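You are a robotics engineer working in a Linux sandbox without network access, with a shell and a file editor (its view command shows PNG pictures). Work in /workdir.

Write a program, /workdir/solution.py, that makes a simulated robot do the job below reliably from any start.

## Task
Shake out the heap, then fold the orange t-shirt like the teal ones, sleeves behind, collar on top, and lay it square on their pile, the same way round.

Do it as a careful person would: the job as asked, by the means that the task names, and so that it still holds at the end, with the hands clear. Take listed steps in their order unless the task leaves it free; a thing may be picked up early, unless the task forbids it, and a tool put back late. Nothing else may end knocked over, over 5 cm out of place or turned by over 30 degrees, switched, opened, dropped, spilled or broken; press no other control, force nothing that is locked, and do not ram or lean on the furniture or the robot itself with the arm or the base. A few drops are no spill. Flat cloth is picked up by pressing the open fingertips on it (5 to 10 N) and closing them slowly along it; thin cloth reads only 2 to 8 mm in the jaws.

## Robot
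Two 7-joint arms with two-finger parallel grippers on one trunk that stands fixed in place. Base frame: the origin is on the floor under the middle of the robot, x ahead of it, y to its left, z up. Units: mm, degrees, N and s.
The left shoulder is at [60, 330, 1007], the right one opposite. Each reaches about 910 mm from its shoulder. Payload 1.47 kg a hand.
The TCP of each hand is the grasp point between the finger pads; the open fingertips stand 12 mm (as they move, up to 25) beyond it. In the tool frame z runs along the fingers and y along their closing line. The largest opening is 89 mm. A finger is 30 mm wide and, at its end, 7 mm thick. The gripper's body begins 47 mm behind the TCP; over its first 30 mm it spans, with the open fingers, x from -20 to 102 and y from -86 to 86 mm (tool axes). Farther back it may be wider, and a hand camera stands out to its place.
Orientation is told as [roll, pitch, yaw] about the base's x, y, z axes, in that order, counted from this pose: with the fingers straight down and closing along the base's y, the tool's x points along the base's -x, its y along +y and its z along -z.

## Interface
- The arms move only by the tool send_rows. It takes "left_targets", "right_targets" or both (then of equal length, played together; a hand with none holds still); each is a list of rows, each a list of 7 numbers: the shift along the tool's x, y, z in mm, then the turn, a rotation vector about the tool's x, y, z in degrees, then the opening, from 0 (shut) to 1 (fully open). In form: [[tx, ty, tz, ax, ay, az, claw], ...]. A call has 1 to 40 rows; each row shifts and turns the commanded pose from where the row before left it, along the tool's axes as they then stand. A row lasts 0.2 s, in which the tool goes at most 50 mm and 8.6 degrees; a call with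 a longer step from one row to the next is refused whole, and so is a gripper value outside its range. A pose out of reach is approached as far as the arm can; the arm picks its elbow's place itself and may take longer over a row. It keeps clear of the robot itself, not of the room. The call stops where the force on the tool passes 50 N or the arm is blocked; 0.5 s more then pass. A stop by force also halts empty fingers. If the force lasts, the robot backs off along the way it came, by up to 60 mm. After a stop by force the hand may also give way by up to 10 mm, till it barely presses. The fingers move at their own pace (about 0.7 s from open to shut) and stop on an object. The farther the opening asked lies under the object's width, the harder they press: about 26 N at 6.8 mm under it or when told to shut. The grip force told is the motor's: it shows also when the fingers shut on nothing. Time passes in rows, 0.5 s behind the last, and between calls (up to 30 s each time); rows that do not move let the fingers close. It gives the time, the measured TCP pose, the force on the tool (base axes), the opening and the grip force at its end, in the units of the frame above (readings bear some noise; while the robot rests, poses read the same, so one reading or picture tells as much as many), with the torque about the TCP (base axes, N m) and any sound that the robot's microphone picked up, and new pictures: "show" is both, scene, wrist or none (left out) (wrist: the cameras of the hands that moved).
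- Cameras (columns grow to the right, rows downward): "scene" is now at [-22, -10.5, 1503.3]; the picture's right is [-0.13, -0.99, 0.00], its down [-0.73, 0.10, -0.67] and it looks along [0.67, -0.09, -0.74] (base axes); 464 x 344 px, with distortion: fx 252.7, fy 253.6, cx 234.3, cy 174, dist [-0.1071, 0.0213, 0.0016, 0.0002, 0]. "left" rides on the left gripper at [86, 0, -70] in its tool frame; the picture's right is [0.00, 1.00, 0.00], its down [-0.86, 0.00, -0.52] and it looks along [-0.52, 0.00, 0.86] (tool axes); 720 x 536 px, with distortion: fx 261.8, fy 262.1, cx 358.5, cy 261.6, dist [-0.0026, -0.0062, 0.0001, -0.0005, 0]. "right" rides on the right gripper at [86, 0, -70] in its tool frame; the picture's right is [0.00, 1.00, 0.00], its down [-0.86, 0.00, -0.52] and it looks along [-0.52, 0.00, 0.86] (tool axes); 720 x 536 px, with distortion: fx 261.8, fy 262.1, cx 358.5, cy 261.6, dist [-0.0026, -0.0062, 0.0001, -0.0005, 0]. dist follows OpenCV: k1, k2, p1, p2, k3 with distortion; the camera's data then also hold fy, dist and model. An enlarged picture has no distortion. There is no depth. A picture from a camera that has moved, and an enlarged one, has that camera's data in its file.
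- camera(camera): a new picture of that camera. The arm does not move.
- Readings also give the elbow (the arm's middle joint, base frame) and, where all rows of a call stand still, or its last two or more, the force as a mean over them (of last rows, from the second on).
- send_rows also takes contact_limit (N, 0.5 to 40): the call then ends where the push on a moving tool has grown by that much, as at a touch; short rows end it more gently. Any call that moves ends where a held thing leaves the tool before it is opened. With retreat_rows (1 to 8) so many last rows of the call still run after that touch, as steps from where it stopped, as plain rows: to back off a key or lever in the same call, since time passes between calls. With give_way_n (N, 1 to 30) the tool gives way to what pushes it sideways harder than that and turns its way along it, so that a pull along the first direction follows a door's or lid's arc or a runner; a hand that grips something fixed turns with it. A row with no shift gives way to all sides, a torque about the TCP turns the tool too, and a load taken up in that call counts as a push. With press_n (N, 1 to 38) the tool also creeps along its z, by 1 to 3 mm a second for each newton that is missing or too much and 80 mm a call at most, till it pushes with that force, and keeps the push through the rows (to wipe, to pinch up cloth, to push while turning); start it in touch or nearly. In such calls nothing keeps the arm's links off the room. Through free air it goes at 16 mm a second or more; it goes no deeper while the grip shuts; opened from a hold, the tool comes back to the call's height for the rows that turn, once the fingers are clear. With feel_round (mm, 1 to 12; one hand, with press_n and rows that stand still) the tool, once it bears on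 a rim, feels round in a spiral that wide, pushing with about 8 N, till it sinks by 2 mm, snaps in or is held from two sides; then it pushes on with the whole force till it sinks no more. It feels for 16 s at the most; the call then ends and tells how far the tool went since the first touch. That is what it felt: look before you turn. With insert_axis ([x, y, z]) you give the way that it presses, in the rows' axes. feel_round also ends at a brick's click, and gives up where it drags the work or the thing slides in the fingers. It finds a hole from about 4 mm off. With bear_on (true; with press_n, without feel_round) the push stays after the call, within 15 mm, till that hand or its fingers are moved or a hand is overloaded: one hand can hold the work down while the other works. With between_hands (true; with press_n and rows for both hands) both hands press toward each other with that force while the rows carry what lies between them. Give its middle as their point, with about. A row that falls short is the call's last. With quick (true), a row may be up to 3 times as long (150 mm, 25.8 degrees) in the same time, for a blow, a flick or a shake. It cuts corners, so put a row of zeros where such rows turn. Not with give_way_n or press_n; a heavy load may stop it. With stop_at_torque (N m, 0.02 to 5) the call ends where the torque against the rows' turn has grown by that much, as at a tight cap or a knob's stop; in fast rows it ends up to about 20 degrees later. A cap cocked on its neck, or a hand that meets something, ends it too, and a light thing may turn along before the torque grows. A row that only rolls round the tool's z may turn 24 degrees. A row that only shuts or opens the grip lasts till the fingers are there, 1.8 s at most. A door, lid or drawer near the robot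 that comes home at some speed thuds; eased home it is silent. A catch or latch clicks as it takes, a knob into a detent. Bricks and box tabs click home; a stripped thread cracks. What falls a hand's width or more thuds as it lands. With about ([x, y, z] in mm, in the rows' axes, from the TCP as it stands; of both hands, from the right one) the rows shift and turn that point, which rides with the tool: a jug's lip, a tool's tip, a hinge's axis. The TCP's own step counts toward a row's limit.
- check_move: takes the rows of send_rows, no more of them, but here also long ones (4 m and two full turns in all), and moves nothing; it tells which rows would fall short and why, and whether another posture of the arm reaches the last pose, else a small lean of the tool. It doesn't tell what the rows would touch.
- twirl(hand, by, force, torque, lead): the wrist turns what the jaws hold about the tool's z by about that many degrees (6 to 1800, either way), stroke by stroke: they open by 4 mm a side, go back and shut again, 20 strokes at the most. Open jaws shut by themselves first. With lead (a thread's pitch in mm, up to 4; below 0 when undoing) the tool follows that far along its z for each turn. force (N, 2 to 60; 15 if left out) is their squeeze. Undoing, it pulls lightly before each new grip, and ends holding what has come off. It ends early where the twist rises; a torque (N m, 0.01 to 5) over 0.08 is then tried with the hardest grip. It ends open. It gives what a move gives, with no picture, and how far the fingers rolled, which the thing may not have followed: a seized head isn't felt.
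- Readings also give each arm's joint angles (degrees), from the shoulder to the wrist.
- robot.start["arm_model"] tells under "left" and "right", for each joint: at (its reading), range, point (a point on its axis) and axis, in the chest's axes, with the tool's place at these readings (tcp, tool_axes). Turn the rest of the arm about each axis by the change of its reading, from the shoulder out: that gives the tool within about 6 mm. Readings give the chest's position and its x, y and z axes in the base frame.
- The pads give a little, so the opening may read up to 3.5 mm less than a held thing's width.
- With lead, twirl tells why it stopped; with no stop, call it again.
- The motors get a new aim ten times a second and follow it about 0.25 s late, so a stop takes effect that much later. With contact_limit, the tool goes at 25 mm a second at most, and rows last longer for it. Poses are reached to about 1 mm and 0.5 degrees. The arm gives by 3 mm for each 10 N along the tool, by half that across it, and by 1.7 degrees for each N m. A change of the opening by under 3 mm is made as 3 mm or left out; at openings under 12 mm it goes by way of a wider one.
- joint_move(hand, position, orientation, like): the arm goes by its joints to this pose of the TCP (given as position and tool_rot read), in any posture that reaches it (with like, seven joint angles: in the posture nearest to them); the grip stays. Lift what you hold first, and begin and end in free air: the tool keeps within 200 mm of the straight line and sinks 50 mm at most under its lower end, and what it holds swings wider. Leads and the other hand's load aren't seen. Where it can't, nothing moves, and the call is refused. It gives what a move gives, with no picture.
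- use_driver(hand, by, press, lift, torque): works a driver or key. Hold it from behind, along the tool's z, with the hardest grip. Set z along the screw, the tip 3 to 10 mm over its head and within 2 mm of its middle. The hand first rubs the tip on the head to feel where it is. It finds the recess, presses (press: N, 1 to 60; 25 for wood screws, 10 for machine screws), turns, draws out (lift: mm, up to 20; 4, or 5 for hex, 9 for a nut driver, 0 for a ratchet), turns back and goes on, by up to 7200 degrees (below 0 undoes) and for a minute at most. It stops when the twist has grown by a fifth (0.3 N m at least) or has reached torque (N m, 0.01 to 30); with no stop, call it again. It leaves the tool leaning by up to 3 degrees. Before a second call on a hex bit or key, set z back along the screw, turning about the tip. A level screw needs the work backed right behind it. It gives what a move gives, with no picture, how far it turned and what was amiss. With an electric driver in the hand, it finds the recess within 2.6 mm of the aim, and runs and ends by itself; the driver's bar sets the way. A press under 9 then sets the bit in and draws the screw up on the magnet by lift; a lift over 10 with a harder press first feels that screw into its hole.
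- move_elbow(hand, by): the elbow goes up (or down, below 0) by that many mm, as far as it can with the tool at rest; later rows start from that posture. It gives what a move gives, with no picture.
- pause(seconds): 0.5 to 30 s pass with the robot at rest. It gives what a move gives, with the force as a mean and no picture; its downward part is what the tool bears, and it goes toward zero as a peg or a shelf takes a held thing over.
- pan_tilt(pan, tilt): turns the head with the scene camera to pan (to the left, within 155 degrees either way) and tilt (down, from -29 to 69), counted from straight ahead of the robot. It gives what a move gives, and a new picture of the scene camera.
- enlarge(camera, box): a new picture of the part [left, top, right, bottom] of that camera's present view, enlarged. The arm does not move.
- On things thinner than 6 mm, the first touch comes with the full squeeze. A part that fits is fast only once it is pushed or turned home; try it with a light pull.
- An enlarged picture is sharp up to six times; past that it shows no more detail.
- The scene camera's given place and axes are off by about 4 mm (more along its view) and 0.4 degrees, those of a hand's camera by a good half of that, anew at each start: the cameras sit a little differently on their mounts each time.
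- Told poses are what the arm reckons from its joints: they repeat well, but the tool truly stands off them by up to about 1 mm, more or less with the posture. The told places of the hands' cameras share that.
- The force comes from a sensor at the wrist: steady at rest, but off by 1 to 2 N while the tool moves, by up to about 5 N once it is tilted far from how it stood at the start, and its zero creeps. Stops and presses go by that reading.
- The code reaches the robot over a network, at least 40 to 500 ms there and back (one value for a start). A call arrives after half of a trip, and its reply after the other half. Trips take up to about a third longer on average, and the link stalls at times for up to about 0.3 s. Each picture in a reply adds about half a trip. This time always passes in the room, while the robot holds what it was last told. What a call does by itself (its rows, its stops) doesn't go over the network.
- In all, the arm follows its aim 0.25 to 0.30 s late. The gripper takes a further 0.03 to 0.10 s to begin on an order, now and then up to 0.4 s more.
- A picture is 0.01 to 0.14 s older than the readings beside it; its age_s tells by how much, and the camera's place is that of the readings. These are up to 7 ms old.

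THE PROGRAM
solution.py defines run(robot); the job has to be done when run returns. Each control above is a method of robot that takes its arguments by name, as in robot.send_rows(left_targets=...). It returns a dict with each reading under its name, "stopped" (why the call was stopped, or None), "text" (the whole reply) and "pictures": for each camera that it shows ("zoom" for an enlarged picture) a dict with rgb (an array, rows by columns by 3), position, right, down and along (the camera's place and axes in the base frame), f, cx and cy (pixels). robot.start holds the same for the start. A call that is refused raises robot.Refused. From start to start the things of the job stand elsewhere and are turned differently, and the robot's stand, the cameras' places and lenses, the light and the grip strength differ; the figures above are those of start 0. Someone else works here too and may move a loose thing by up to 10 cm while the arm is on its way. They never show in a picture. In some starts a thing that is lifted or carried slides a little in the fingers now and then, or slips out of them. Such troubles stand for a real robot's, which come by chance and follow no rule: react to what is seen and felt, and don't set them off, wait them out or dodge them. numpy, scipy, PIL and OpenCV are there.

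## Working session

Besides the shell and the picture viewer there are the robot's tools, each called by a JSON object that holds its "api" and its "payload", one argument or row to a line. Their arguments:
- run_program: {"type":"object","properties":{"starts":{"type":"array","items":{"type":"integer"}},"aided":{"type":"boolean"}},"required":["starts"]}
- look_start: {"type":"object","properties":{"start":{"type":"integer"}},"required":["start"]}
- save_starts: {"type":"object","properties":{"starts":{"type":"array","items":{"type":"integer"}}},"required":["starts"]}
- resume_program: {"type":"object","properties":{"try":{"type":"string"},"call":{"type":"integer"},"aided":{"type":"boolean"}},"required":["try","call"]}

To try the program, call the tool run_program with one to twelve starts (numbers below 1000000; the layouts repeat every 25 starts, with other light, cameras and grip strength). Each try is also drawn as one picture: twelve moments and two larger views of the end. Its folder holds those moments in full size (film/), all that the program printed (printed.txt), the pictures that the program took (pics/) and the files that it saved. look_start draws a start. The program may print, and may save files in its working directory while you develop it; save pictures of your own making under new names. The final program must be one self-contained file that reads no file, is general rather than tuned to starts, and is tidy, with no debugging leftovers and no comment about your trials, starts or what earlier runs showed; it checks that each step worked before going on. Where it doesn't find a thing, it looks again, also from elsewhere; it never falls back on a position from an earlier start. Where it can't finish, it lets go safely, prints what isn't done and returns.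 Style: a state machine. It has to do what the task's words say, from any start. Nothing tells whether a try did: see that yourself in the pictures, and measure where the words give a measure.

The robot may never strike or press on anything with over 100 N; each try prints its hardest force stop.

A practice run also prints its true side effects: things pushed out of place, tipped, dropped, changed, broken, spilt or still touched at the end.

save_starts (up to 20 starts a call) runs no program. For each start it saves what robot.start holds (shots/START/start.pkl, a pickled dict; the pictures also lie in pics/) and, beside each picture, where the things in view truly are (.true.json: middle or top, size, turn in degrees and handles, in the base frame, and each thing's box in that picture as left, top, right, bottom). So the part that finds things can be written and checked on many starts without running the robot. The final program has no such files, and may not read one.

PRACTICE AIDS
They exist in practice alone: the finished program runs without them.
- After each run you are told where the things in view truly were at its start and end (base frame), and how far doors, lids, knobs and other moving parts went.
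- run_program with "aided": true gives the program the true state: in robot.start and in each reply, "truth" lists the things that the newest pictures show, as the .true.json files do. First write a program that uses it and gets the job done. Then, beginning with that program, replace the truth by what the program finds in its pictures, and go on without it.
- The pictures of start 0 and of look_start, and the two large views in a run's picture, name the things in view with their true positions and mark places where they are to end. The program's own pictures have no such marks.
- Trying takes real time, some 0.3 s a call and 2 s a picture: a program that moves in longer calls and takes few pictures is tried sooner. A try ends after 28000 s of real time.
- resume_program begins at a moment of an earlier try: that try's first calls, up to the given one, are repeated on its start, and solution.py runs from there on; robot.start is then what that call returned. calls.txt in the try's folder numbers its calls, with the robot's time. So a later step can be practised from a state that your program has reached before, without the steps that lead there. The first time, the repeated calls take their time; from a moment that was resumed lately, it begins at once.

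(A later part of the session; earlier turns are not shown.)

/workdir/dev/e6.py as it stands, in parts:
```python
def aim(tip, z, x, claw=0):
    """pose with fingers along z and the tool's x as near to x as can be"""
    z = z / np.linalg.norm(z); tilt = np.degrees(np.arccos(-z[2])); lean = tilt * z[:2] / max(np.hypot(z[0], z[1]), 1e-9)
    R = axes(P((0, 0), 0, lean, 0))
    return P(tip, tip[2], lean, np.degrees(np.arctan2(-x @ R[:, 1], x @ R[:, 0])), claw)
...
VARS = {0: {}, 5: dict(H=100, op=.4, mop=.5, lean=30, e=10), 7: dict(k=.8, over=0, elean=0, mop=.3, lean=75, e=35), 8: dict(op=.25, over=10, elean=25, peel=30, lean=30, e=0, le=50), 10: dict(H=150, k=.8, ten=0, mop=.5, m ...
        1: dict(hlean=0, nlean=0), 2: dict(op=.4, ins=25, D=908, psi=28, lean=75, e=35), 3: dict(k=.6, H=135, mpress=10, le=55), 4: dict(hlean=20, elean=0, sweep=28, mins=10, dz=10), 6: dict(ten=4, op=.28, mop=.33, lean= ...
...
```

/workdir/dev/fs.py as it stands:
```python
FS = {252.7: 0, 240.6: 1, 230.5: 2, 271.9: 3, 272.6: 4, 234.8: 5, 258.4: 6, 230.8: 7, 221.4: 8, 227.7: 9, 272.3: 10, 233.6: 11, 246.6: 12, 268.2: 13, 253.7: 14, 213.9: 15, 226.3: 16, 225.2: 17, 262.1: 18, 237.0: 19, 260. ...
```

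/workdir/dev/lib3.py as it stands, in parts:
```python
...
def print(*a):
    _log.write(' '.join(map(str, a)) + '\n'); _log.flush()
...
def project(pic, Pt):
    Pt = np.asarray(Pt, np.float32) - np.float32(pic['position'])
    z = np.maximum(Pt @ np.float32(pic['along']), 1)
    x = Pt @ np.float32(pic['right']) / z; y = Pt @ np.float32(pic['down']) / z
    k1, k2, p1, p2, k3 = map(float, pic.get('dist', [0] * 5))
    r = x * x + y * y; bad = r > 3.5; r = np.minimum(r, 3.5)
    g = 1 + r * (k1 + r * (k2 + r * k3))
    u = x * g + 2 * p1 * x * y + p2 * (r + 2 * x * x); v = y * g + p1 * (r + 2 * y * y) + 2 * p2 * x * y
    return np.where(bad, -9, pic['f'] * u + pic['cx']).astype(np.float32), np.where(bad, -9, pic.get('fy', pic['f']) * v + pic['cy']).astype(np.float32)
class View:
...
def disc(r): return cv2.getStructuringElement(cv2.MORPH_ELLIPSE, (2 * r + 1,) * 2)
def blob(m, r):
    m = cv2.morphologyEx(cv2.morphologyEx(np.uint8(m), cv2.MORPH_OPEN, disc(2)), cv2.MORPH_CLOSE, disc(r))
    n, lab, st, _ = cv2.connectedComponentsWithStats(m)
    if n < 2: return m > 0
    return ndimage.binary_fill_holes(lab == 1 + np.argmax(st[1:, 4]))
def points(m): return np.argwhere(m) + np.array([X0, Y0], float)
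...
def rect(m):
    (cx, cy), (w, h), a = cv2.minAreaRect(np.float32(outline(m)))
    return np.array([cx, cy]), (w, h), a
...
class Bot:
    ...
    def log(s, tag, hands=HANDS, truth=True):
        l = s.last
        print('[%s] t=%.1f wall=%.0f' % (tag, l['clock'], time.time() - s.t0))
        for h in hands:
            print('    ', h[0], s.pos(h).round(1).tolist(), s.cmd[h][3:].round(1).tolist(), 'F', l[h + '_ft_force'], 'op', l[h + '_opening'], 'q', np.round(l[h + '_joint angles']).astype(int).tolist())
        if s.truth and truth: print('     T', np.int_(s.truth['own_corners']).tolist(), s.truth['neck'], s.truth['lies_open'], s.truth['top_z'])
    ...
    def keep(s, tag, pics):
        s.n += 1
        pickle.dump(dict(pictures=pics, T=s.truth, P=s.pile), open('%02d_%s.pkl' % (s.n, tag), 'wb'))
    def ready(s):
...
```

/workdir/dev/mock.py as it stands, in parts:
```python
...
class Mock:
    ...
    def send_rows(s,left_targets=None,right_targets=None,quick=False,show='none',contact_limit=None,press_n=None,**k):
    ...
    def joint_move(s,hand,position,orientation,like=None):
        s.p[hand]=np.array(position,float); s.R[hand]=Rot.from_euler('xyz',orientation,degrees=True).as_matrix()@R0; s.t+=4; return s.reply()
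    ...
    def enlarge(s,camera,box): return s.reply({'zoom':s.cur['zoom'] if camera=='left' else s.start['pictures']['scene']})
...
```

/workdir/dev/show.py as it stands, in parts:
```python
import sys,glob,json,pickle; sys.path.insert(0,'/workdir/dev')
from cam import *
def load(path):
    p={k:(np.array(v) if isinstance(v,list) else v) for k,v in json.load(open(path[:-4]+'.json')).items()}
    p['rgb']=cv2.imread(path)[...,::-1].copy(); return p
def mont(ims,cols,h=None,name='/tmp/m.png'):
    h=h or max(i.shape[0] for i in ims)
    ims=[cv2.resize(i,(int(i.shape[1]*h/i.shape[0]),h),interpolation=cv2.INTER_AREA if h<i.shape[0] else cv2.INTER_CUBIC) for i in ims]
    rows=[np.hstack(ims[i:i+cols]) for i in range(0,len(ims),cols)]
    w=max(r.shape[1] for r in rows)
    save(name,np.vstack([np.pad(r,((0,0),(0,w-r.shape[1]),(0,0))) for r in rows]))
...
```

View /tmp/m.png

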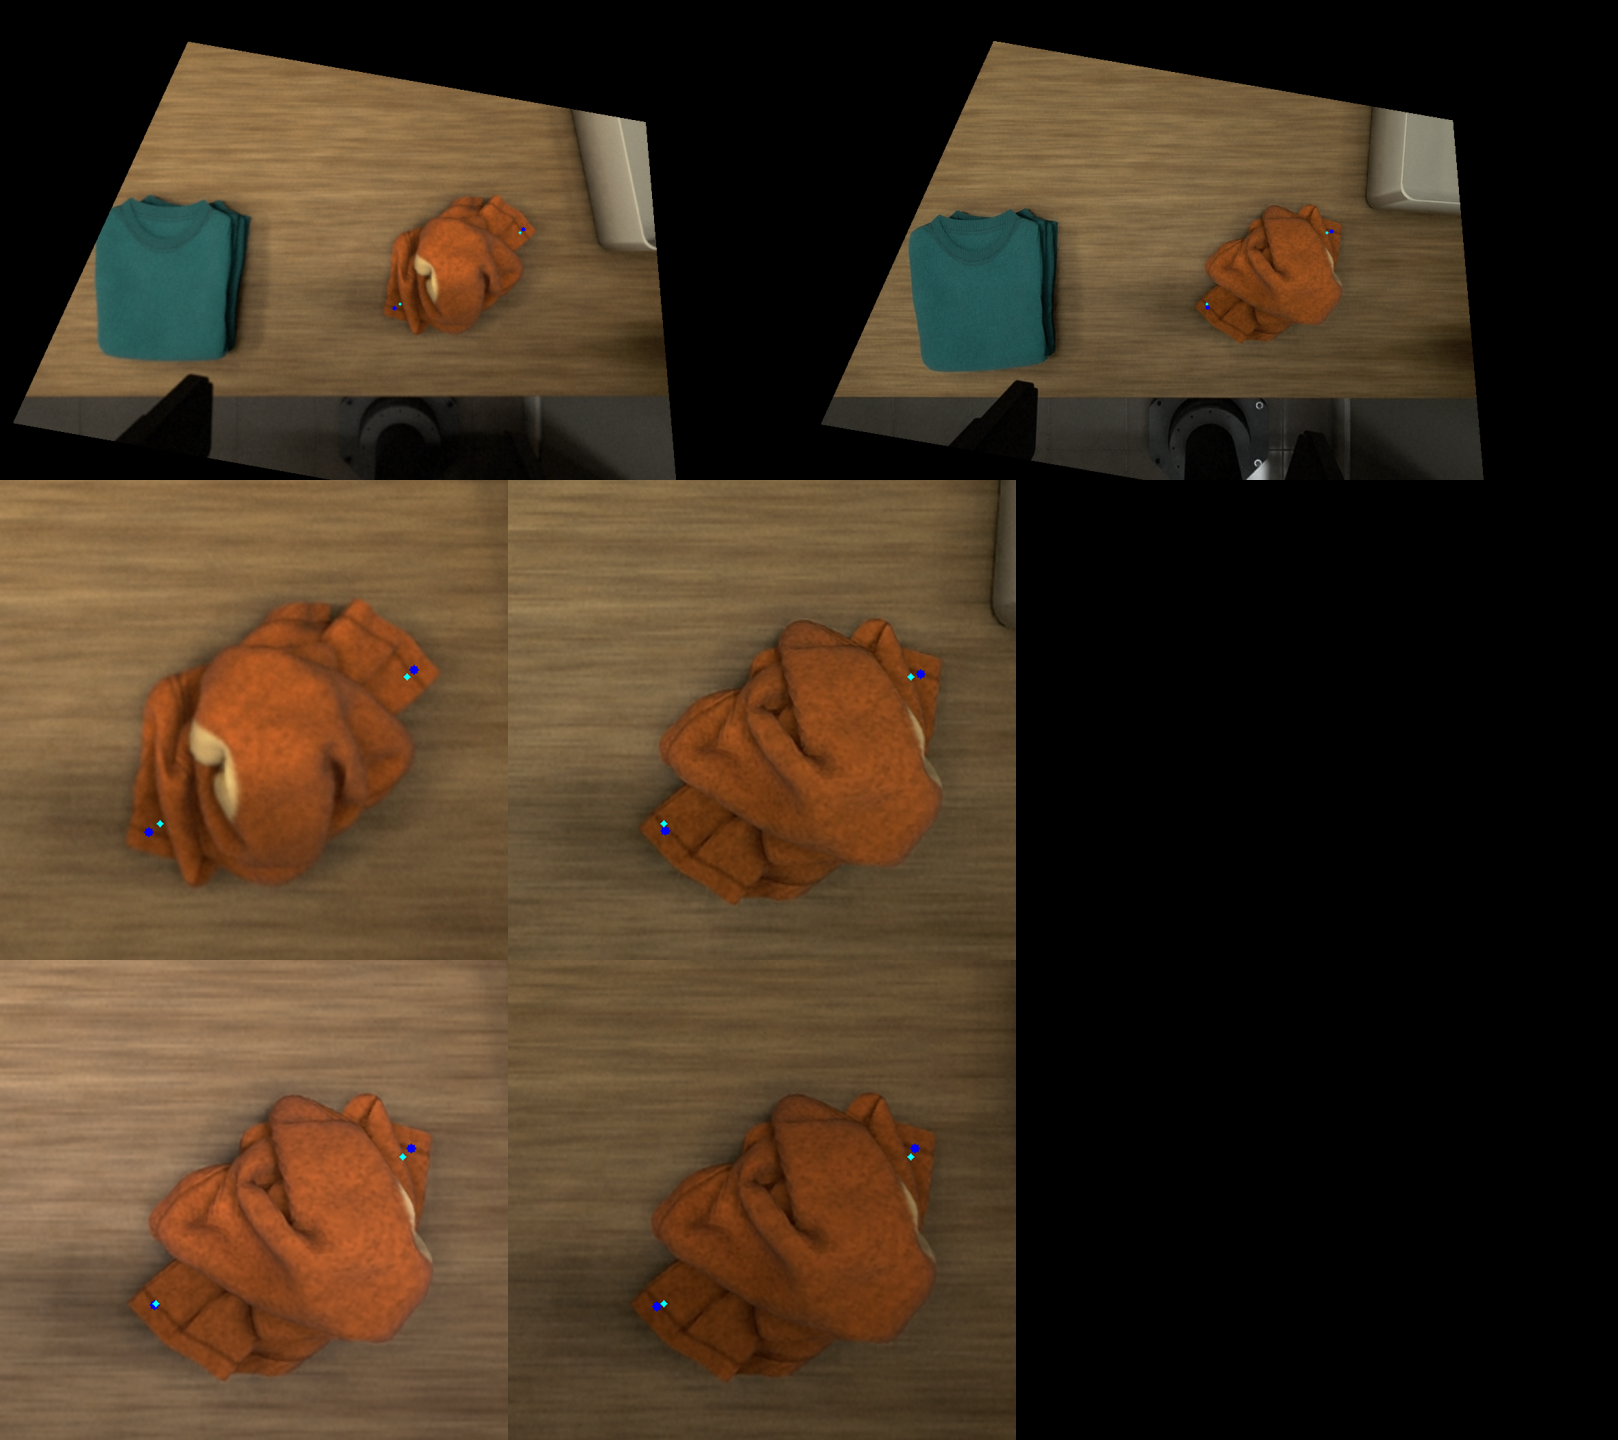

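```bash
cd /workdir; cat > /tmp/p.py <<'E'
import sys,glob,pickle,os,time
os.chdir('/tmp'); exec(open('/workdir/dev/lib3.py').read()); import builtins; print=builtins.print
sys.path.insert(0,'/workdir/dev'); from show import mont
def detail(p):
    g=np.log(p['rgb'].astype(np.float32).sum(2)+12); return cv2.GaussianBlur(g,(0,0),1.0)-cv2.GaussianBlur(g,(0,0),4)
def sweep(a,b,xy,zs):
    A,B=detail(a),detail(b); out=[]; eye=np.array(a['position'])
    for z in zs:
        G=np.c_[xy,np.full(len(xy),z)][None]
        x,y=[cv2.remap(I,*project(p,G),cv2.INTER_LINEAR)[0] for I,p in ((A,a),(B,b))]
        x,y=np.clip(x,-.06,.06),np.clip(y,-.06,.06)
        out.append(np.corrcoef(x,y)[0,1])
    out=np.array(out); k=out.argmax(); return zs[k],out[k].round(2),np.sort(out[np.abs(zs-zs[k])>15])[-1].round(2)
ims=[]
for r in ('009_start4','008_start4','008_start5','008_start8'):
    a=pickle.load(open(glob.glob(f'/workdir/runs/{r}/*pass2.pkl')[0],'rb')); b=pickle.load(open(glob.glob(f'/workdir/runs/{r}/*final.pkl')[0],'rb'))
    A,B=a['pictures']['left'],b['pictures']['left']; print(r,np.round(A['position']),np.round(B['position']),b['P'])
    v=View([A],760); t=time.time()
    X,Y=np.mgrid[500:900:3,-100:500:3]; print(' table all',sweep(A,B,np.c_[X.ravel(),Y.ravel()][:32000],np.arange(640,860,2.)),time.time()-t)
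    w=View([B,b['pictures']['zoom']],782,v.wood); m=blob(w.teal,4); inner=cv2.erode(np.uint8(m),disc(10))>0
    print(' pile',sweep(A,B,points(inner)[::2],np.arange(745,860,1.)))
    print(' rect',rect(m))
    ims.append(w.rgb[120:520,720:1120][::-1,::-1].copy()); 
    g=np.log(w.rgb.astype(np.float32).sum(2)+12); e=np.abs(cv2.GaussianBlur(g,(0,0),1.2)-cv2.GaussianBlur(g,(0,0),4))*inner
    ims.append(np.repeat(np.uint8(np.clip(e*3000,0,255))[120:520,720:1120,None][::-1,::-1],3,2))
mont(ims,4,400)
E
python3 /tmp/p.py
```

```text
009_start4 [ 663.   50. 1268.] [ 653.  358. 1139.] {'name': 'folded teal t-shirt', 'centre': [642.0, 356.0, 771.0], 'size': [189.0, 229.0, 21.0], 'yaw': -87.0, 'tilt': 0, 'foot_top_z': [761.0, 782.0]}
 table all (np.float64(746.0), np.float64(0.52), np.float64(0.31)) 0.2430133819580078
 pile (np.float64(776.0), np.float64(0.48), np.float64(0.07))
 rect (array([641.47119141, 358.68225098]), (213.00978088378906, 177.4350128173828), 1.3971810340881348)
008_start4 [ 662.   51. 1266.] [ 654.  356. 1137.] {'name': 'folded teal t-shirt', 'centre': [642.0, 356.0, 771.0], 'size': [189.0, 229.0, 21.0], 'yaw': -87.0, 'tilt': 0, 'foot_top_z': [761.0, 782.0]}
 table all (np.float64(746.0), np.float64(0.28), np.float64(0.18)) 0.21796464920043945
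 pile (np.float64(774.0), np.float64(0.47), np.float64(0.08))
 rect (array([640.92028809, 358.76629639]), (212.15638732910156, 177.2399444580078), 1.3971812725067139)
008_start5 [ 662.   50. 1268.] [ 647.  356. 1137.] {'name': 'folded teal t-shirt', 'centre': [635.0, 356.0, 771.0], 'size': [189.0, 229.0, 21.0], 'yaw': -88.0, 'tilt': 0, 'foot_top_z': [761.0, 782.0]}
 table all (np.float64(752.0), np.float64(0.29), np.float64(0.21)) 0.21589136123657227
 pile (np.float64(779.0), np.float64(0.36), np.float64(0.08))
 rect (array([634.80004883, 357.59396362]), (215.35787963867188, 179.2520751953125), 0.6902772188186646)
008_start8 [ 662.   51. 1266.] [ 617.  353. 1137.] {'name': 'folded teal t-shirt', 'centre': [605.0, 353.0, 771.0], 'size': [189.0, 229.0, 21.0], 'yaw': -97.0, 'tilt': 0, 'foot_top_z': [761.0, 782.0]}
 table all (np.float64(740.0), np.float64(0.25), np.float64(0.14)) 0.22327065467834473
 pile (np.float64(777.0), np.float64(0.48), np.float64(0.09))
 rect (array([605.58093262, 359.02600098]), (178.59115600585938, 213.5643310546875), 81.25383758544922)
```

View /tmp/m.png

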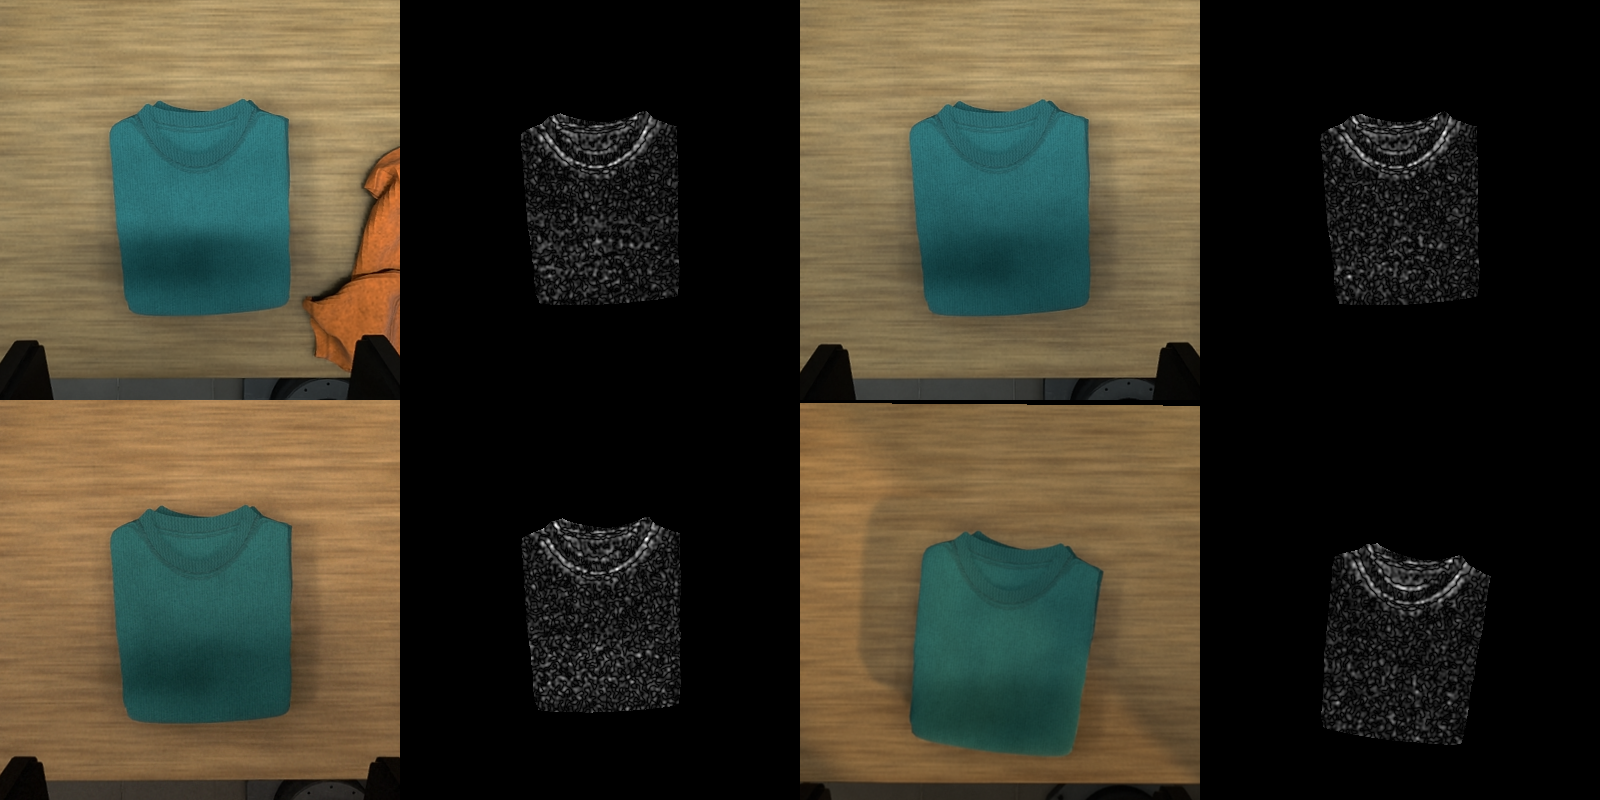

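```bash
cd /workdir; sed -n 79,92p runs/009_start12/log.txt | cut -c1-150; grep -h "left the tool\|leaves\|held thing" runs/00[89]*/log.txt | cut -c1-200 | sort | uniq -c; grep -l "held thing" runs/00[89]*/log.txt; cat > /tmp/g.py <<'E'
import sys,glob,pickle,os
os.chdir('/tmp'); exec(open('/workdir/dev/lib3.py').read()); import builtins; print=builtins.print
sys.path.insert(0,'/workdir/dev'); from show import mont,load
ims=[]
for r in ('008_start2','008_start4','008_start6','008_start9','009_start5','009_start8'):
  for k,ztop in ((1,1057),(2,1180)):
    f=sorted(glob.glob(f'/workdir/runs/{r}/pics/*scene.png'))[1+k]; p=load(f); v=View([p],740)
    Z,Y=np.mgrid[ztop+20:700:-2,300:-300:-2].astype(np.float32); G=np.stack([0*Z+630,Y,Z],-1)
    rgb=cv2.remap(p['rgb'],*project(p,G),cv2.INTER_LINEAR); L=np.log(rgb.astype(np.float32)+4); a=L[...,0]-L[...,1]-v.wood[0]; b=L[...,1]-L[...,2]-v.wood[1]
    m=(a>.2)&(b>-.1); m2=a>.25
    ims.append(np.vstack([rgb,np.dstack([m*255,m2*255,m2*0]).astype(np.uint8)]))
mont(ims,6,480)
E
python3 /tmp/g.py
```

```text
[press] t=121.7 wall=1941
     r [866.9, -81.1, 794.5] [33.0, -0.0, -0.1, 0.3] F [-0.1, -0.2, -0.5] op 29.6 q [23, 72, -9, 42, -6, 36, 26]
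     l [462.2, -75.3, 784.9] [0.0, 0.0, -0.1, 0.3] F [0.0, 0.1, 0.1] op 29.3 q [7, 40, 46, 101, -35, 54, 67]
[pinched] t=123.9 wall=1949
     r [874.5, -79.8, 785.2] [33.0, -0.0, -0.1, 0.0] F [-0.4, -0.3, 0.3] op 0.0 q [22, 78, -9, 31, -5, 40, 26]
     l [462.0, -75.5, 774.0] [0.0, 0.0, -0.1, 0.0] F [0.1, 0.3, 0.1] op 0.0 q [7, 41, 45, 101, -36, 53, 68]
     T [[461, 122, 742], [451, -126, 755], [790, -184, 748], [783, 22, 741]] [867.0, 19.0, 742.0] 0.75 776.0
[ttaut] t=127.7 wall=1958
     l [450.5, -68.4, 795.9] [0.0, 0.0, -0.1, 0.0] F [-0.1, 0.1, -0.1] op 0.0 q [5, 37, 47, 105, -33, 53, 67]
     r [886.5, -72.3, 808.5] [44.8, 2.1, -0.1, 0.0] F [-0.1, -0.3, -0.5] op 0.0 q [26, 70, -15, 52, -8, 17, 33]
     T [[461, 122, 742], [451, -126, 755], [790, -184, 748], [783, 22, 741]] [867.0, 19.0, 742.0] 0.75 776.0
pull 21.6190453570955
[ttop] t=130.4 wall=1968
     l [450.5, 54.6, 904.3] [0.0, 0.0, -0.1, 0.0] F [0.1, 0.0, -0.3] op 0.0 q [-26, 8, 64, 119, -9, 58, 42]
```

View /tmp/m.png

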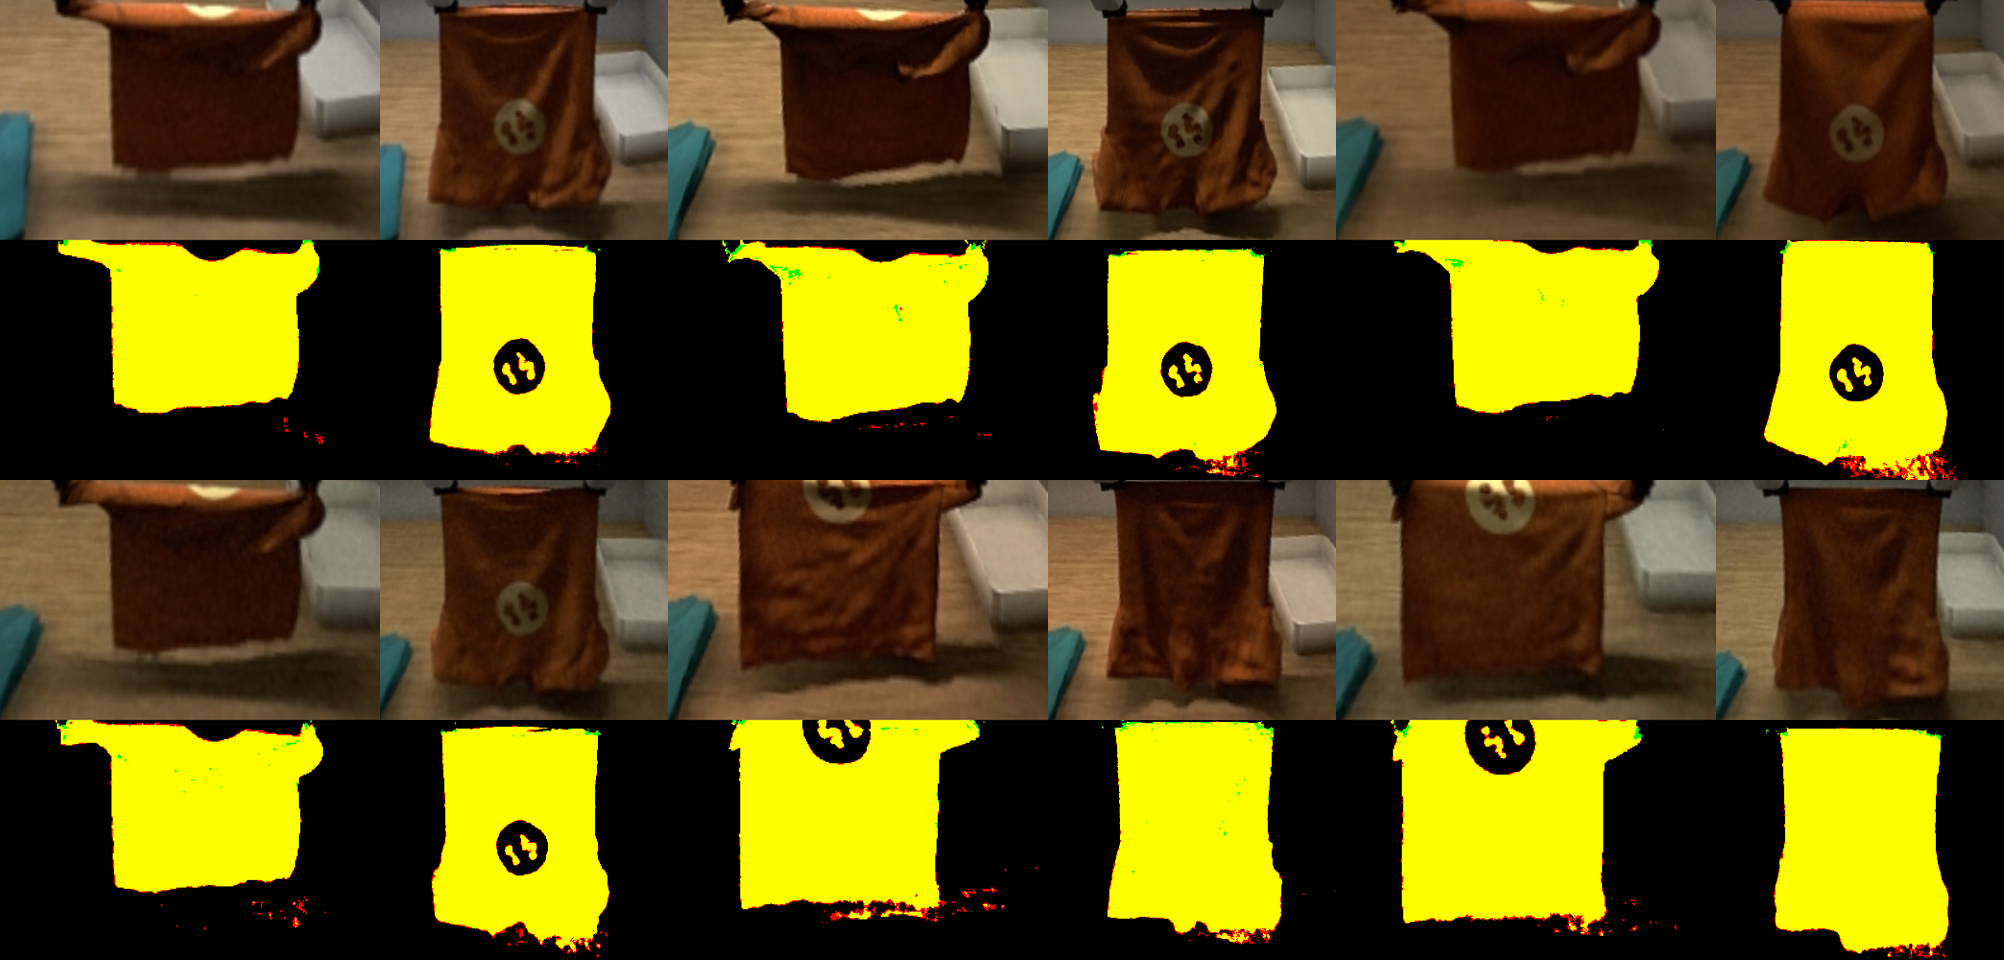

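```bash
cd /workdir; cat > dev/core.py <<'E'
"""Shake out the orange t-shirt, fold it like the teal ones and lay it on their pile.

The cloth is limp, so every step holds it taut between both hands:
  shake_out  lifts the heap by two far ends, shakes it and draws it out on the table
  spread     does the same by the hem corners: the shirt then lies front up, collar away
  tuck       lifts one side along its fold line and lays it back with the sleeve behind
  stack      lifts the strip at its middle, so that it hangs in half, and lays it on the pile
A look from above follows each step and decides the next. Units: mm, degrees, base frame.
"""
from collections import Counter, namedtuple

import cv2
import numpy as np
from scipy import ndimage
from scipy.spatial.distance import cdist
from scipy.spatial.transform import Rotation

# The robot.
SIDE = {'left': 1, 'right': -1}
SHOULDER = {hand: np.array([60.0, 330.0 * side, 1007.0]) for hand, side in SIDE.items()}
TIP = 25.0              # fingertips beyond the TCP
HAND_LENGTH = 272.0     # wrist joint to fingertips
WRIST_OFFSET = 76.0
ARM_LENGTH = 630.0      # shoulder to wrist joint, nearly straight
FULL_REACH = 890.0      # shoulder to fingertips, with some freedom left to turn the hand
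EMPTY = 0.7             # shut jaws read less than this without cloth

# The shirt.
BODY_WIDTH = 320.0
HANG_LENGTH = 410.0     # from the pinched hem down to the collar
PRINT_RADIUS = 54.0
PRINT_TO_COLLAR = 165.0
PRINT_TO_HEM = 265.0

# The handling.
PRESS = 7.0             # newtons on the cloth while pinching
BITE = 13.0             # cloth inside the jaws
HANG_X = 620.0
HANG_HEIGHT = 460.0
HEM_INSET = 20.0        # the hem is let go this far from the table's edge
HEM_LEAN = 10.0
HEM_SWEEP = 32.0
FOLD_SPREAD = 13.0      # a fold settles this far outside the line it was pinched on
TUCK_CLAW = 0.35
PEEL = 125.0            # a side is lifted this high, to let its sleeve hang free
TUCK_PULL = 18.0
TUCK_DRAG = 12.0
TUCK_LEAN = (20.0, 15.0)
TUCK_SWEEP = 20.0
STACK_CLAW = 0.45
STACK_PULL = 6.0
STACK_SHORT = 20.0      # the hanging packet reaches this far beyond the leaning fingers
TOLERANCE = 22.0

# Top views cover this part of the room, at one pixel a millimetre.
CORNER = np.array([330, -560])
EXTENT = (700, 1180)

MOST_TRIES = {'survey': 3, 'shake_out': 7, 'spread': 7, 'tuck': 9, 'stack': 4, 'recover': 10}


class Trouble(Exception):
    """A step did not go as planned."""


# ---------------------------------------------------------------------------- poses

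def unit(angle):
    return np.array([np.cos(np.radians(angle)), np.sin(np.radians(angle))])


def bearing(vector):
    return float(np.degrees(np.arctan2(vector[1], vector[0])))


def across(vector):
    return np.array([-vector[1], vector[0]])


def wrapped(angle, low=-180.0, period=360.0):
    return (angle - low) % period + low


def pose(xy, z, lean=(0, 0), spin=0.0, claw=0.0):
    """Fingertip place, lean of the fingers from straight down, spin and opening.

    At spin 0 the jaws close along y and the hand's camera is on the far side.
    """
    return np.array([xy[0], xy[1], z, lean[0], lean[1], spin, claw], float)


def shifted(p, by=(0, 0), up=0.0, lean=(0, 0), claw=None):
    return pose(p[:2] + by, p[2] + up, p[3:5] + lean, p[5], p[6] if claw is None else claw)


def axes(p):
    turn = Rotation.from_rotvec([p[4], -p[3], 0], degrees=True) * Rotation.from_euler('z', p[5], degrees=True)
    return turn.as_matrix() @ np.diag([1.0, -1, -1])


def angle_between(a, b):
    return np.degrees(Rotation.from_matrix(a.T @ b).magnitude())


def clearance(p, claw=None):
    """Height of the fingertips' middle above their lowest corner."""
    tool = axes(p)
    return 15 * abs(tool[2, 0]) + (44.5 * (p[6] if claw is None else claw) + 7) * abs(tool[2, 1])


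def arm_span(hand, p):
    """Distance from shoulder to wrist that a pose needs."""
    along = axes(p)[:, 2]
    wrist = p[:3] - HAND_LENGTH * along - SHOULDER[hand]
    ahead = wrist @ along
    return np.hypot(ahead, np.sqrt(max(wrist @ wrist - ahead ** 2, 0)) - WRIST_OFFSET)


def first_in_reach(hand, poses, limit=ARM_LENGTH):
    nearest = None
    for p in poses:
        span = arm_span(hand, p)
        if span <= limit:
            return p
        if nearest is None or span < nearest[0]:
            nearest = span, p
    return nearest[1]


def in_reach(hand, p, way=None, limit=ARM_LENGTH):
    """The pose, with the fingers leaning outward as far as the arm needs."""
    if way is None:
        way = unit(0.6 * bearing(p[:2] - SHOULDER[hand][:2]))
    return first_in_reach(hand, (shifted(p, lean=k * way) for k in range(80)), limit)


def pointing(hand, tip, along, line):
    """A pose with the fingers as near to `along`, and the pinched pleat to `line`, as reach allows."""
    outward = (tip - SHOULDER[hand]) / np.linalg.norm(tip - SHOULDER[hand])

    def blend(share):
        way = (1 - share) * along + share * outward
        lean = unit(bearing(way)) * np.degrees(np.arctan2(np.hypot(way[0], way[1]), -way[2]))
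        tool = axes(pose(tip, tip[2], lean))
        return pose(tip, tip[2], lean, bearing([line @ tool[:, 0], -line @ tool[:, 1]]))

    return first_in_reach(hand, map(blend, np.arange(0, 1, 0.02)))


def touching(hand, xy, z, spin, claw, lean=(0, 0)):
    """The pose in which both open fingertips rest on a level surface, either side of xy."""
    way = unit(spin) * np.sign(unit(spin) @ (xy - SHOULDER[hand][:2]))
    p = in_reach(hand, pose(xy, z + 45, lean, spin, claw), way, ARM_LENGTH - 8)
    tool = axes(p)
    p[:2] += 13 * tool[:2, 0] * np.clip(tool[2, 0] * 4, -1, 1)
    p = in_reach(hand, p, way)
    p[2] = z + clearance(p)
    return p


def abreast(centre, half, z, spins, angle=90.0, lean=(0, 0)):
    """Poses of both hands, `half` either side of a centre; the left one lies toward `angle`."""
    return {hand: in_reach(hand, pose(centre + side * half * unit(angle), z, lean, spins[hand] + angle - 90),
                           limit=ARM_LENGTH - 18)
            for hand, side in SIDE.items()}


# ---------------------------------------------------------------------------- vision

def project(picture, places):
    """Pixel columns and rows of places in the room; negative where the lens does not reach."""
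    offset = np.float32(places) - np.float32(picture['position'])
    depth = np.maximum(offset @ np.float32(picture['along']), 1)
    x, y = (offset @ np.float32(picture[axis]) / depth for axis in ('right', 'down'))
    k1, k2, p1, p2, k3 = map(float, picture.get('dist', [0] * 5))
    r = np.minimum(x * x + y * y, 3.5)
    gain = 1 + r * (k1 + r * (k2 + r * k3))
    column = picture['f'] * (x * gain + 2 * p1 * x * y + p2 * (r + 2 * x * x)) + picture['cx']
    row = picture.get('fy', picture['f']) * (y * gain + p1 * (r + 2 * y * y) + 2 * p2 * x * y) + picture['cy']
    return np.float32(np.where(r < 3.5, column, -9)), np.float32(np.where(r < 3.5, row, -9))


def redraw(pictures, places):
    """Colours of a grid of places; later pictures cover earlier ones, the unseen stays black."""
    rgb = np.zeros(places.shape, np.uint8)
    for picture in pictures:
        column, row = project(picture, places)
        height, width = picture['rgb'].shape[:2]
        seen = (column > 1) & (column < width - 2) & (row > 1) & (row < height - 2)
        rgb[seen] = cv2.remap(np.ascontiguousarray(picture['rgb']), column, row, cv2.INTER_LINEAR)[seen]
    return rgb


def hues(rgb):
    """Log ratios of red to green and of green to blue, which shade hardly changes."""
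    level = np.log(cv2.GaussianBlur(np.float32(rgb), (0, 0), 1.2) + 4)
    return level[..., 0] - level[..., 1], level[..., 1] - level[..., 2]


def detail(rgb):
    level = np.log(np.float32(rgb).sum(2) + 12)
    return cv2.GaussianBlur(level, (0, 0), 1.1) - cv2.GaussianBlur(level, (0, 0), 4)


def disc(radius):
    return cv2.getStructuringElement(cv2.MORPH_ELLIPSE, (2 * radius + 1,) * 2)


def opened(mask, radius):
    return cv2.morphologyEx(np.uint8(mask), cv2.MORPH_OPEN, disc(radius)) > 0


def eroded(mask, radius):
    return cv2.erode(np.uint8(mask), disc(radius)) > 0


def largest_patch(mask, gap):
    mask = cv2.morphologyEx(np.uint8(opened(mask, 2)), cv2.MORPH_CLOSE, disc(gap))
    count, labels, stats, _ = cv2.connectedComponentsWithStats(mask)
    if count < 2:
        return mask > 0
    return ndimage.binary_fill_holes(labels == 1 + np.argmax(stats[1:, cv2.CC_STAT_AREA]))


def points(mask):
    return np.argwhere(mask) + np.float64(CORNER)


def outline(mask):
    contours = cv2.findContours(np.uint8(mask), cv2.RETR_EXTERNAL, cv2.CHAIN_APPROX_NONE)[0]
    return max(contours, key=len)[:, 0, ::-1] + np.float64(CORNER)


def values_at(image, xy):
    """Values of a top view at an array of places."""
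    index = np.float32(np.asarray(xy) - CORNER)
    return ndimage.map_coordinates(np.float32(image), np.moveaxis(index, -1, 0), order=1)


class View:
    """Pictures of one camera as seen from straight above a level plane, with masks by colour."""

    def __init__(self, pictures, z):
        x, y = np.indices(EXTENT) + CORNER[:, None, None]
        self.picture = pictures[0]
        self.rgb = redraw(pictures, np.dstack([x, y, np.full(EXTENT, z)]))
        red, yellow = hues(self.rgb)
        lit = self.rgb.max(2) > 28
        brown = lit & (red > 0.05) & (red < 0.55) & (yellow > 0.15)
        if brown.sum() < 2000:
            raise Trouble('the table is not in view')
        self.wood_red = np.median(red[brown])
        red, yellow = red - self.wood_red, yellow - np.median(yellow[brown])
        self.orange = lit & (red > 0.22) & (yellow > -0.1)
        self.teal = lit & (red < -0.55)
        self.wood = lit & (abs(red) < 0.15) & (abs(yellow) < 0.18)
        self.grey = lit & (yellow < -0.18) & ~self.teal
        self.shirt = largest_patch(self.orange, 7)
        self.print = largest_patch(self.shirt & lit & ~self.orange, 6)


class Frame(namedtuple('Frame', 'origin along')):
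    """Coordinates on the table: u runs along a shirt toward its collar, v to the left of that."""

    def at(self, u, v):
        return self.origin + np.multiply.outer(u, self.along) + np.multiply.outer(v, across(self.along))

    def sample(self, mask, us, vs):
        return values_at(mask, self.at(*np.meshgrid(us, vs, indexing='ij')))

    def sides(self, mask, us):
        """Lowest and highest v of the mask at each u."""
        vs = np.arange(-280.0, 281)
        return self.limits(self.sample(mask, us, vs) > 0.5, vs)

    def ends(self, mask, vs):
        """Lowest and highest u of the mask at each v."""
        us = np.arange(-350.0, 501)
        return self.limits(self.sample(mask, us, vs).T > 0.5, us)

    @staticmethod
    def limits(lines, steps):
        hit = lines.any(1)
        return np.where(hit, steps[lines.argmax(1)], 0), np.where(hit, steps[::-1][lines[:, ::-1].argmax(1)], 0)

    def centred(self, mask, us):
        """The frame, moved onto the line midway between the mask's sides."""
        low, high = self.sides(mask, us)
        even = abs(high - low - np.median(high - low)) < 10
        if even.sum() < 8:
            return self
        slope, offset = np.polyfit(us[even], (low + high)[even] / 2, 1)
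        return Frame(self.at(0, offset), unit(bearing(self.along) + np.degrees(np.arctan(slope))))


Pile = namedtuple('Pile', 'frame length width')
Hem = namedtuple('Hem', 'frame width fit')
Hanging = namedtuple('Hanging', 'depth middle print_seen')


def surface_height(first, second, mask, heights):
    """The height at which the masked texture of a top view agrees best between two pictures."""
    xy = points(mask)
    xy = xy[::len(xy) // 20000 + 1]
    if len(xy) < 1000:
        raise Trouble('too little is in view to tell its height')
    textures = [(picture, np.clip(detail(picture['rgb']), -0.06, 0.06)) for picture in (first, second)]

    def agreement(z):
        places = np.c_[xy, np.full(len(xy), z)][None]
        a, b = (cv2.remap(texture, *project(picture, places), cv2.INTER_LINEAR)[0] for picture, texture in textures)
        return a @ b / np.sqrt((a @ a) * (b @ b) + 1e-9)

    return float(max(heights, key=agreement))


def find_pile(view, collar_way=None):
    """The teal pile. Its collar shows as the strongest texture, unless its rough way is given."""
    mask = largest_patch(view.teal, 4)
    if mask.sum() < 15000:
        return None
    centre, _, angle = cv2.minAreaRect(np.float32(outline(mask)))
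    if collar_way is None:
        inner = eroded(mask, 12)
        texture = cv2.GaussianBlur(abs(detail(view.rgb)) * inner, (0, 0), 4)
        collar_way = points(texture > np.percentile(texture[inner], 90)).mean(0) - centre
    along = max((unit(angle + 90 * k) for k in range(4)), key=lambda way: way @ collar_way)
    us = np.arange(-80.0, 71, 5)
    frame = Frame(np.array(centre), along).centred(mask, us)
    low, high = frame.sides(mask, us)
    near, far = frame.ends(mask, np.arange(-70.0, 71, 2))
    near, far = np.median(near), far.max()
    return Pile(Frame(frame.at((near + far) / 2, 0), frame.along), far - near, np.percentile(high - low, 80))


def find_hem(view):
    """The squarest end of the outline that is as wide as the body; its fit is 1 at best."""
    centre, grid = points(view.shirt).mean(0), np.arange(-420.0, 421, 4)
    best = None
    for angle in range(0, 360, 4):
        frame = Frame(centre, unit(angle))
        cloth = frame.sample(view.shirt, grid, grid)
        inner, outer = (cv2.boxFilter(cloth, -1, (wide, deep), anchor=(wide // 2, before), normalize=False,
                                      borderType=cv2.BORDER_CONSTANT)
                        for wide, deep, before in ((77, 25, 0), (89, 31, 6)))
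        fits = (inner - 1.5 * (outer - inner)) / (77 * 25)
        row, column = np.unravel_index(fits.argmax(), fits.shape)
        if best is None or fits[row, column] > best[0]:
            best = fits[row, column], Frame(frame.at(grid[row], grid[column]), frame.along)
    fit, frame = best
    us = np.arange(25.0, 150, 5)
    for _ in range(2):
        frame = frame.centred(view.shirt, us)
        edge = np.median(frame.ends(view.shirt, np.arange(-130.0, 131, 10))[0])
        frame = Frame(frame.at(edge, 0), frame.along)
    low, high = frame.sides(view.shirt, us)
    return Hem(frame, np.median(high - low), fit)


def find_front(view, along):
    """The frame from print to collar of a shirt lying front up, roughly `along`; else None."""
    if view.print.sum() < 0.7 * np.pi * PRINT_RADIUS ** 2:
        return None
    frame = Frame(points(view.print).mean(0), along)
    vs = np.arange(25.0, 86)
    for _ in range(2):
        necks = []
        for side in (1, -1):
            far = frame.ends(view.shirt, side * vs)[1]
            necks.append(frame.at(far.max(), side * vs[far > far.max() - 2].mean()))
        to_collar = np.mean(necks, 0) - frame.origin
        if abs(np.linalg.norm(to_collar) - PRINT_TO_COLLAR) > 25:
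            return None
        frame = Frame(frame.origin, unit(bearing(to_collar)))
    return frame


def find_ends(view, allowed, adjacent):
    """Places to pinch at the two farthest corners of the outline, or at two neighbouring ones."""
    rim = outline(view.shirt)[::2]
    rim = rim[values_at(allowed, rim) > 0.5]
    if len(rim) < 10:
        raise Trouble('no edge of the shirt can be reached')
    distances = cdist(rim, rim)
    first, second = rim[list(np.unravel_index(distances.argmax(), distances.shape))]
    if adjacent:
        third = rim[abs((rim - first) @ across(second - first)).argmax()]
        first, second = third, max(first, second, key=lambda end: np.linalg.norm(end - third))
    cloth = points(view.shirt)
    return [cloth[np.linalg.norm(cloth - end, axis=1) < 32].mean(0) for end in (first, second)]


def find_hanging(picture, table, hands):
    """What the head sees of the shirt below the hands, whose middle is given."""
    below, y = np.mgrid[0:int(hands[2] - table):2, -300:300:2]
    places = np.dstack([np.full(y.shape, hands[0] + 10), hands[1] + y, hands[2] - below])
    orange = hues(redraw([picture], places))[0] - View([picture], table).wood_red > 0.33
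    cloth = largest_patch(orange, 2)
    if cloth.sum() < 3000:
        raise Trouble('no shirt hangs from the hands')
    body = cloth & (below > 120)
    front = (cloth & ~orange)[np.hypot(below - PRINT_TO_HEM + 15, y) < PRINT_RADIUS + 30]
    return Hanging(np.percentile(below[cloth], 99), y[body].mean() if body.any() else 0.0, front.mean() > 0.1)


# ---------------------------------------------------------------------------- motion

class Arms:
    """Moves the hands through poses and keeps watch on what they hold."""

    def __init__(self, robot):
        self.robot = robot
        self.reading = robot.start
        self.aim = {}
        self.holding = {}       # hand: the pose in which it pinched

    def rotation(self, hand):
        turn = Rotation.from_euler('xyz', self.reading[hand + '_tool_rot'], degrees=True)
        return turn.as_matrix() @ np.diag([-1.0, 1, -1])

    def tip(self, hand):
        return self.reading[hand + '_position'] + TIP * self.rotation(hand)[:, 2]

    def poses(self, hands=SIDE):
        return {hand: np.r_[self.tip(hand), self.aim[hand][3:]] for hand in hands}

    def half_gap(self):
        return np.linalg.norm(self.tip('left') - self.tip('right')) / 2

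    def unfold(self, z):
        """Brings each arm into its working posture, elbow up and camera on the far side."""
        for hand in ('right', 'left'):
            place = [540, 230 * SIDE[hand], z]
            self.reading = self.robot.joint_move(hand=hand, position=place, orientation=[0, 0, 180],
                                                 like=[12, 10, 5, 115, 0, 50, 15])
            if self.reading['stopped']:
                raise Trouble(self.reading['stopped'])
            self.aim[hand] = pose(place, z - TIP, claw=1)

    def plan(self, legs):
        """Cuts legs into rows of poses. A leg maps hands to poses and may name a 'step' or 'rows'."""
        current = self.poses([hand for hand in SIDE if any(hand in leg for leg in legs)])
        path = []
        for leg in legs:
            goal = {hand: in_reach(hand, leg[hand]) if hand in leg else p for hand, p in current.items()}
            count = leg.get('rows', 1)
            for hand in goal:
                change = goal[hand] - current[hand]
                lean, spin = np.hypot(change[3], change[4]), abs(change[5])
                length = np.linalg.norm(change[:3]) + TIP * np.radians(lean)
                turn = 1.03 * np.hypot(lean, spin) + 0.3 * min(lean, spin)
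                count = max(count, int(np.ceil(length / leg.get('step', 48))), int(np.ceil(turn / 8.3)))
            for share in np.arange(1, count + 1) / count:
                path.append({hand: in_reach(hand, p + share * (goal[hand] - p), limit=ARM_LENGTH + 6)
                             for hand, p in current.items()})
            current = goal
        return path

    def rows(self, hand, poses, speed):
        place, tool = np.array(self.reading[hand + '_position'], float), self.rotation(hand)
        if angle_between(tool, axes(self.aim[hand])) < 1:
            tool = axes(self.aim[hand])
        rows = []
        for p in poses:
            shift = tool.T @ (p[:3] - TIP * axes(p)[:, 2] - place)
            turn = Rotation.from_matrix(tool.T @ axes(p)).as_rotvec(degrees=True)
            shift *= min(1, 49.8 * speed / (np.linalg.norm(shift) + 1e-9))
            turn *= min(1, 8.55 * speed / (np.linalg.norm(turn) + 1e-9))
            rows.append([*map(float, shift), *map(float, turn), float(np.clip(p[6], 0, 1))])
            place, tool = place + tool @ shift, tool @ Rotation.from_rotvec(turn, degrees=True).as_matrix()
        return rows

    def miss(self, row):
        return max(np.linalg.norm(p[:3] - self.tip(hand)) + 2 * angle_between(self.rotation(hand), axes(p))
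                   for hand, p in row.items())

    def move(self, *legs, show='none', **options):
        """Plays the legs; a row that falls short is skipped, a few times. Returns the pictures."""
        path = self.plan(legs)
        for _ in range(5 + len(path) // 40):
            part = path[:40]
            targets = {hand + '_targets': self.rows(hand, [row[hand] for row in part], 3 if 'quick' in options else 1)
                       for hand in part[0]}
            self.reading = self.robot.send_rows(**targets, show=show, **options)
            misses = [self.miss(row) for row in part]
            last = len(part) - 1 if misses[-1] < 12 and not self.reading['stopped'] else int(np.argmin(misses))
            self.aim.update(part[last])
            path = path[last + 1:]
            self.check_grips()
            if self.reading['stopped'] and 'contact_limit' not in options:
                raise Trouble(self.reading['stopped'])
            if self.reading['stopped'] or not path:
                return self.reading['pictures']
        raise Trouble('the arms cannot go that way')

    def check_grips(self):
        empty = [hand for hand in self.holding if self.reading[hand + '_opening'] < EMPTY]
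        for hand in empty:
            del self.holding[hand]
        if empty:
            raise Trouble('no cloth in the %s hand' % ' and '.join(empty))

    def pinch(self, grips, drifts):
        """Presses the open fingertips on the cloth and closes them, drifting along the closing line."""
        self.move(*({hand: shifted(p, up=up) for hand, p in grips.items()} | {'rows': rows}
                    for up, rows in ((20, 1), (8, 2))))
        resting = {hand: self.reading[hand + '_ft_force'][2] for hand in grips}
        for _ in range(8):
            rows = {hand + '_targets': [[0, 0, 0, 0, 0, 0, float(p[6])]] * 3 for hand, p in grips.items()}
            self.reading = self.robot.send_rows(**rows, press_n=PRESS)
            if all(self.reading[hand + '_ft_force'][2] > min(resting[hand], 0) + 0.4 * PRESS for hand in grips):
                break
        else:
            raise Trouble('the fingers found nothing to press on')
        rows = {}
        for hand, p in grips.items():
            step = axes(p).T @ np.r_[drifts[hand], 0] / 5
            rows[hand + '_targets'] = [[*map(float, step), 0, 0, 0, float(p[6] * share)]
                                       for share in (0.8, 0.6, 0.4, 0.2, 0)]
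            self.aim[hand] = shifted(p, claw=0)
        self.reading = self.robot.send_rows(**rows, press_n=PRESS)
        self.holding.update(self.poses(grips))
        self.check_grips()

    def release(self, sweep, claw=0.3):
        """Opens the holding hands and strokes the pinched edge down along `sweep` before they rise."""
        poses, self.holding = self.poses(self.holding), {}
        way = unit(bearing(sweep))
        self.move(*({hand: shifted(p, by, up, claw=claw) for hand, p in poses.items()} | pace
                    for by, up, pace in ((5 * way, 2, {'rows': 3}), (sweep, 3, {'step': 10}), (sweep, 90, {}))))


# ---------------------------------------------------------------------------- the job

class Job:
    """The state machine: each state is a method that returns the next one."""

    def __init__(self, robot):
        self.robot = robot
        self.arms = Arms(robot)
        self.tries = Counter()
        self.table = min(robot.start[hand + '_position'][2] for hand in SIDE) - 290    # until it is measured
        self.table_felt = False
        self.edge = self.lane = self.obstacles = None
        self.pile = self.pile_top = None
        self.view = self.hem = self.front = self.side = None
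        self.shaken = self.turned = self.diagonal = False
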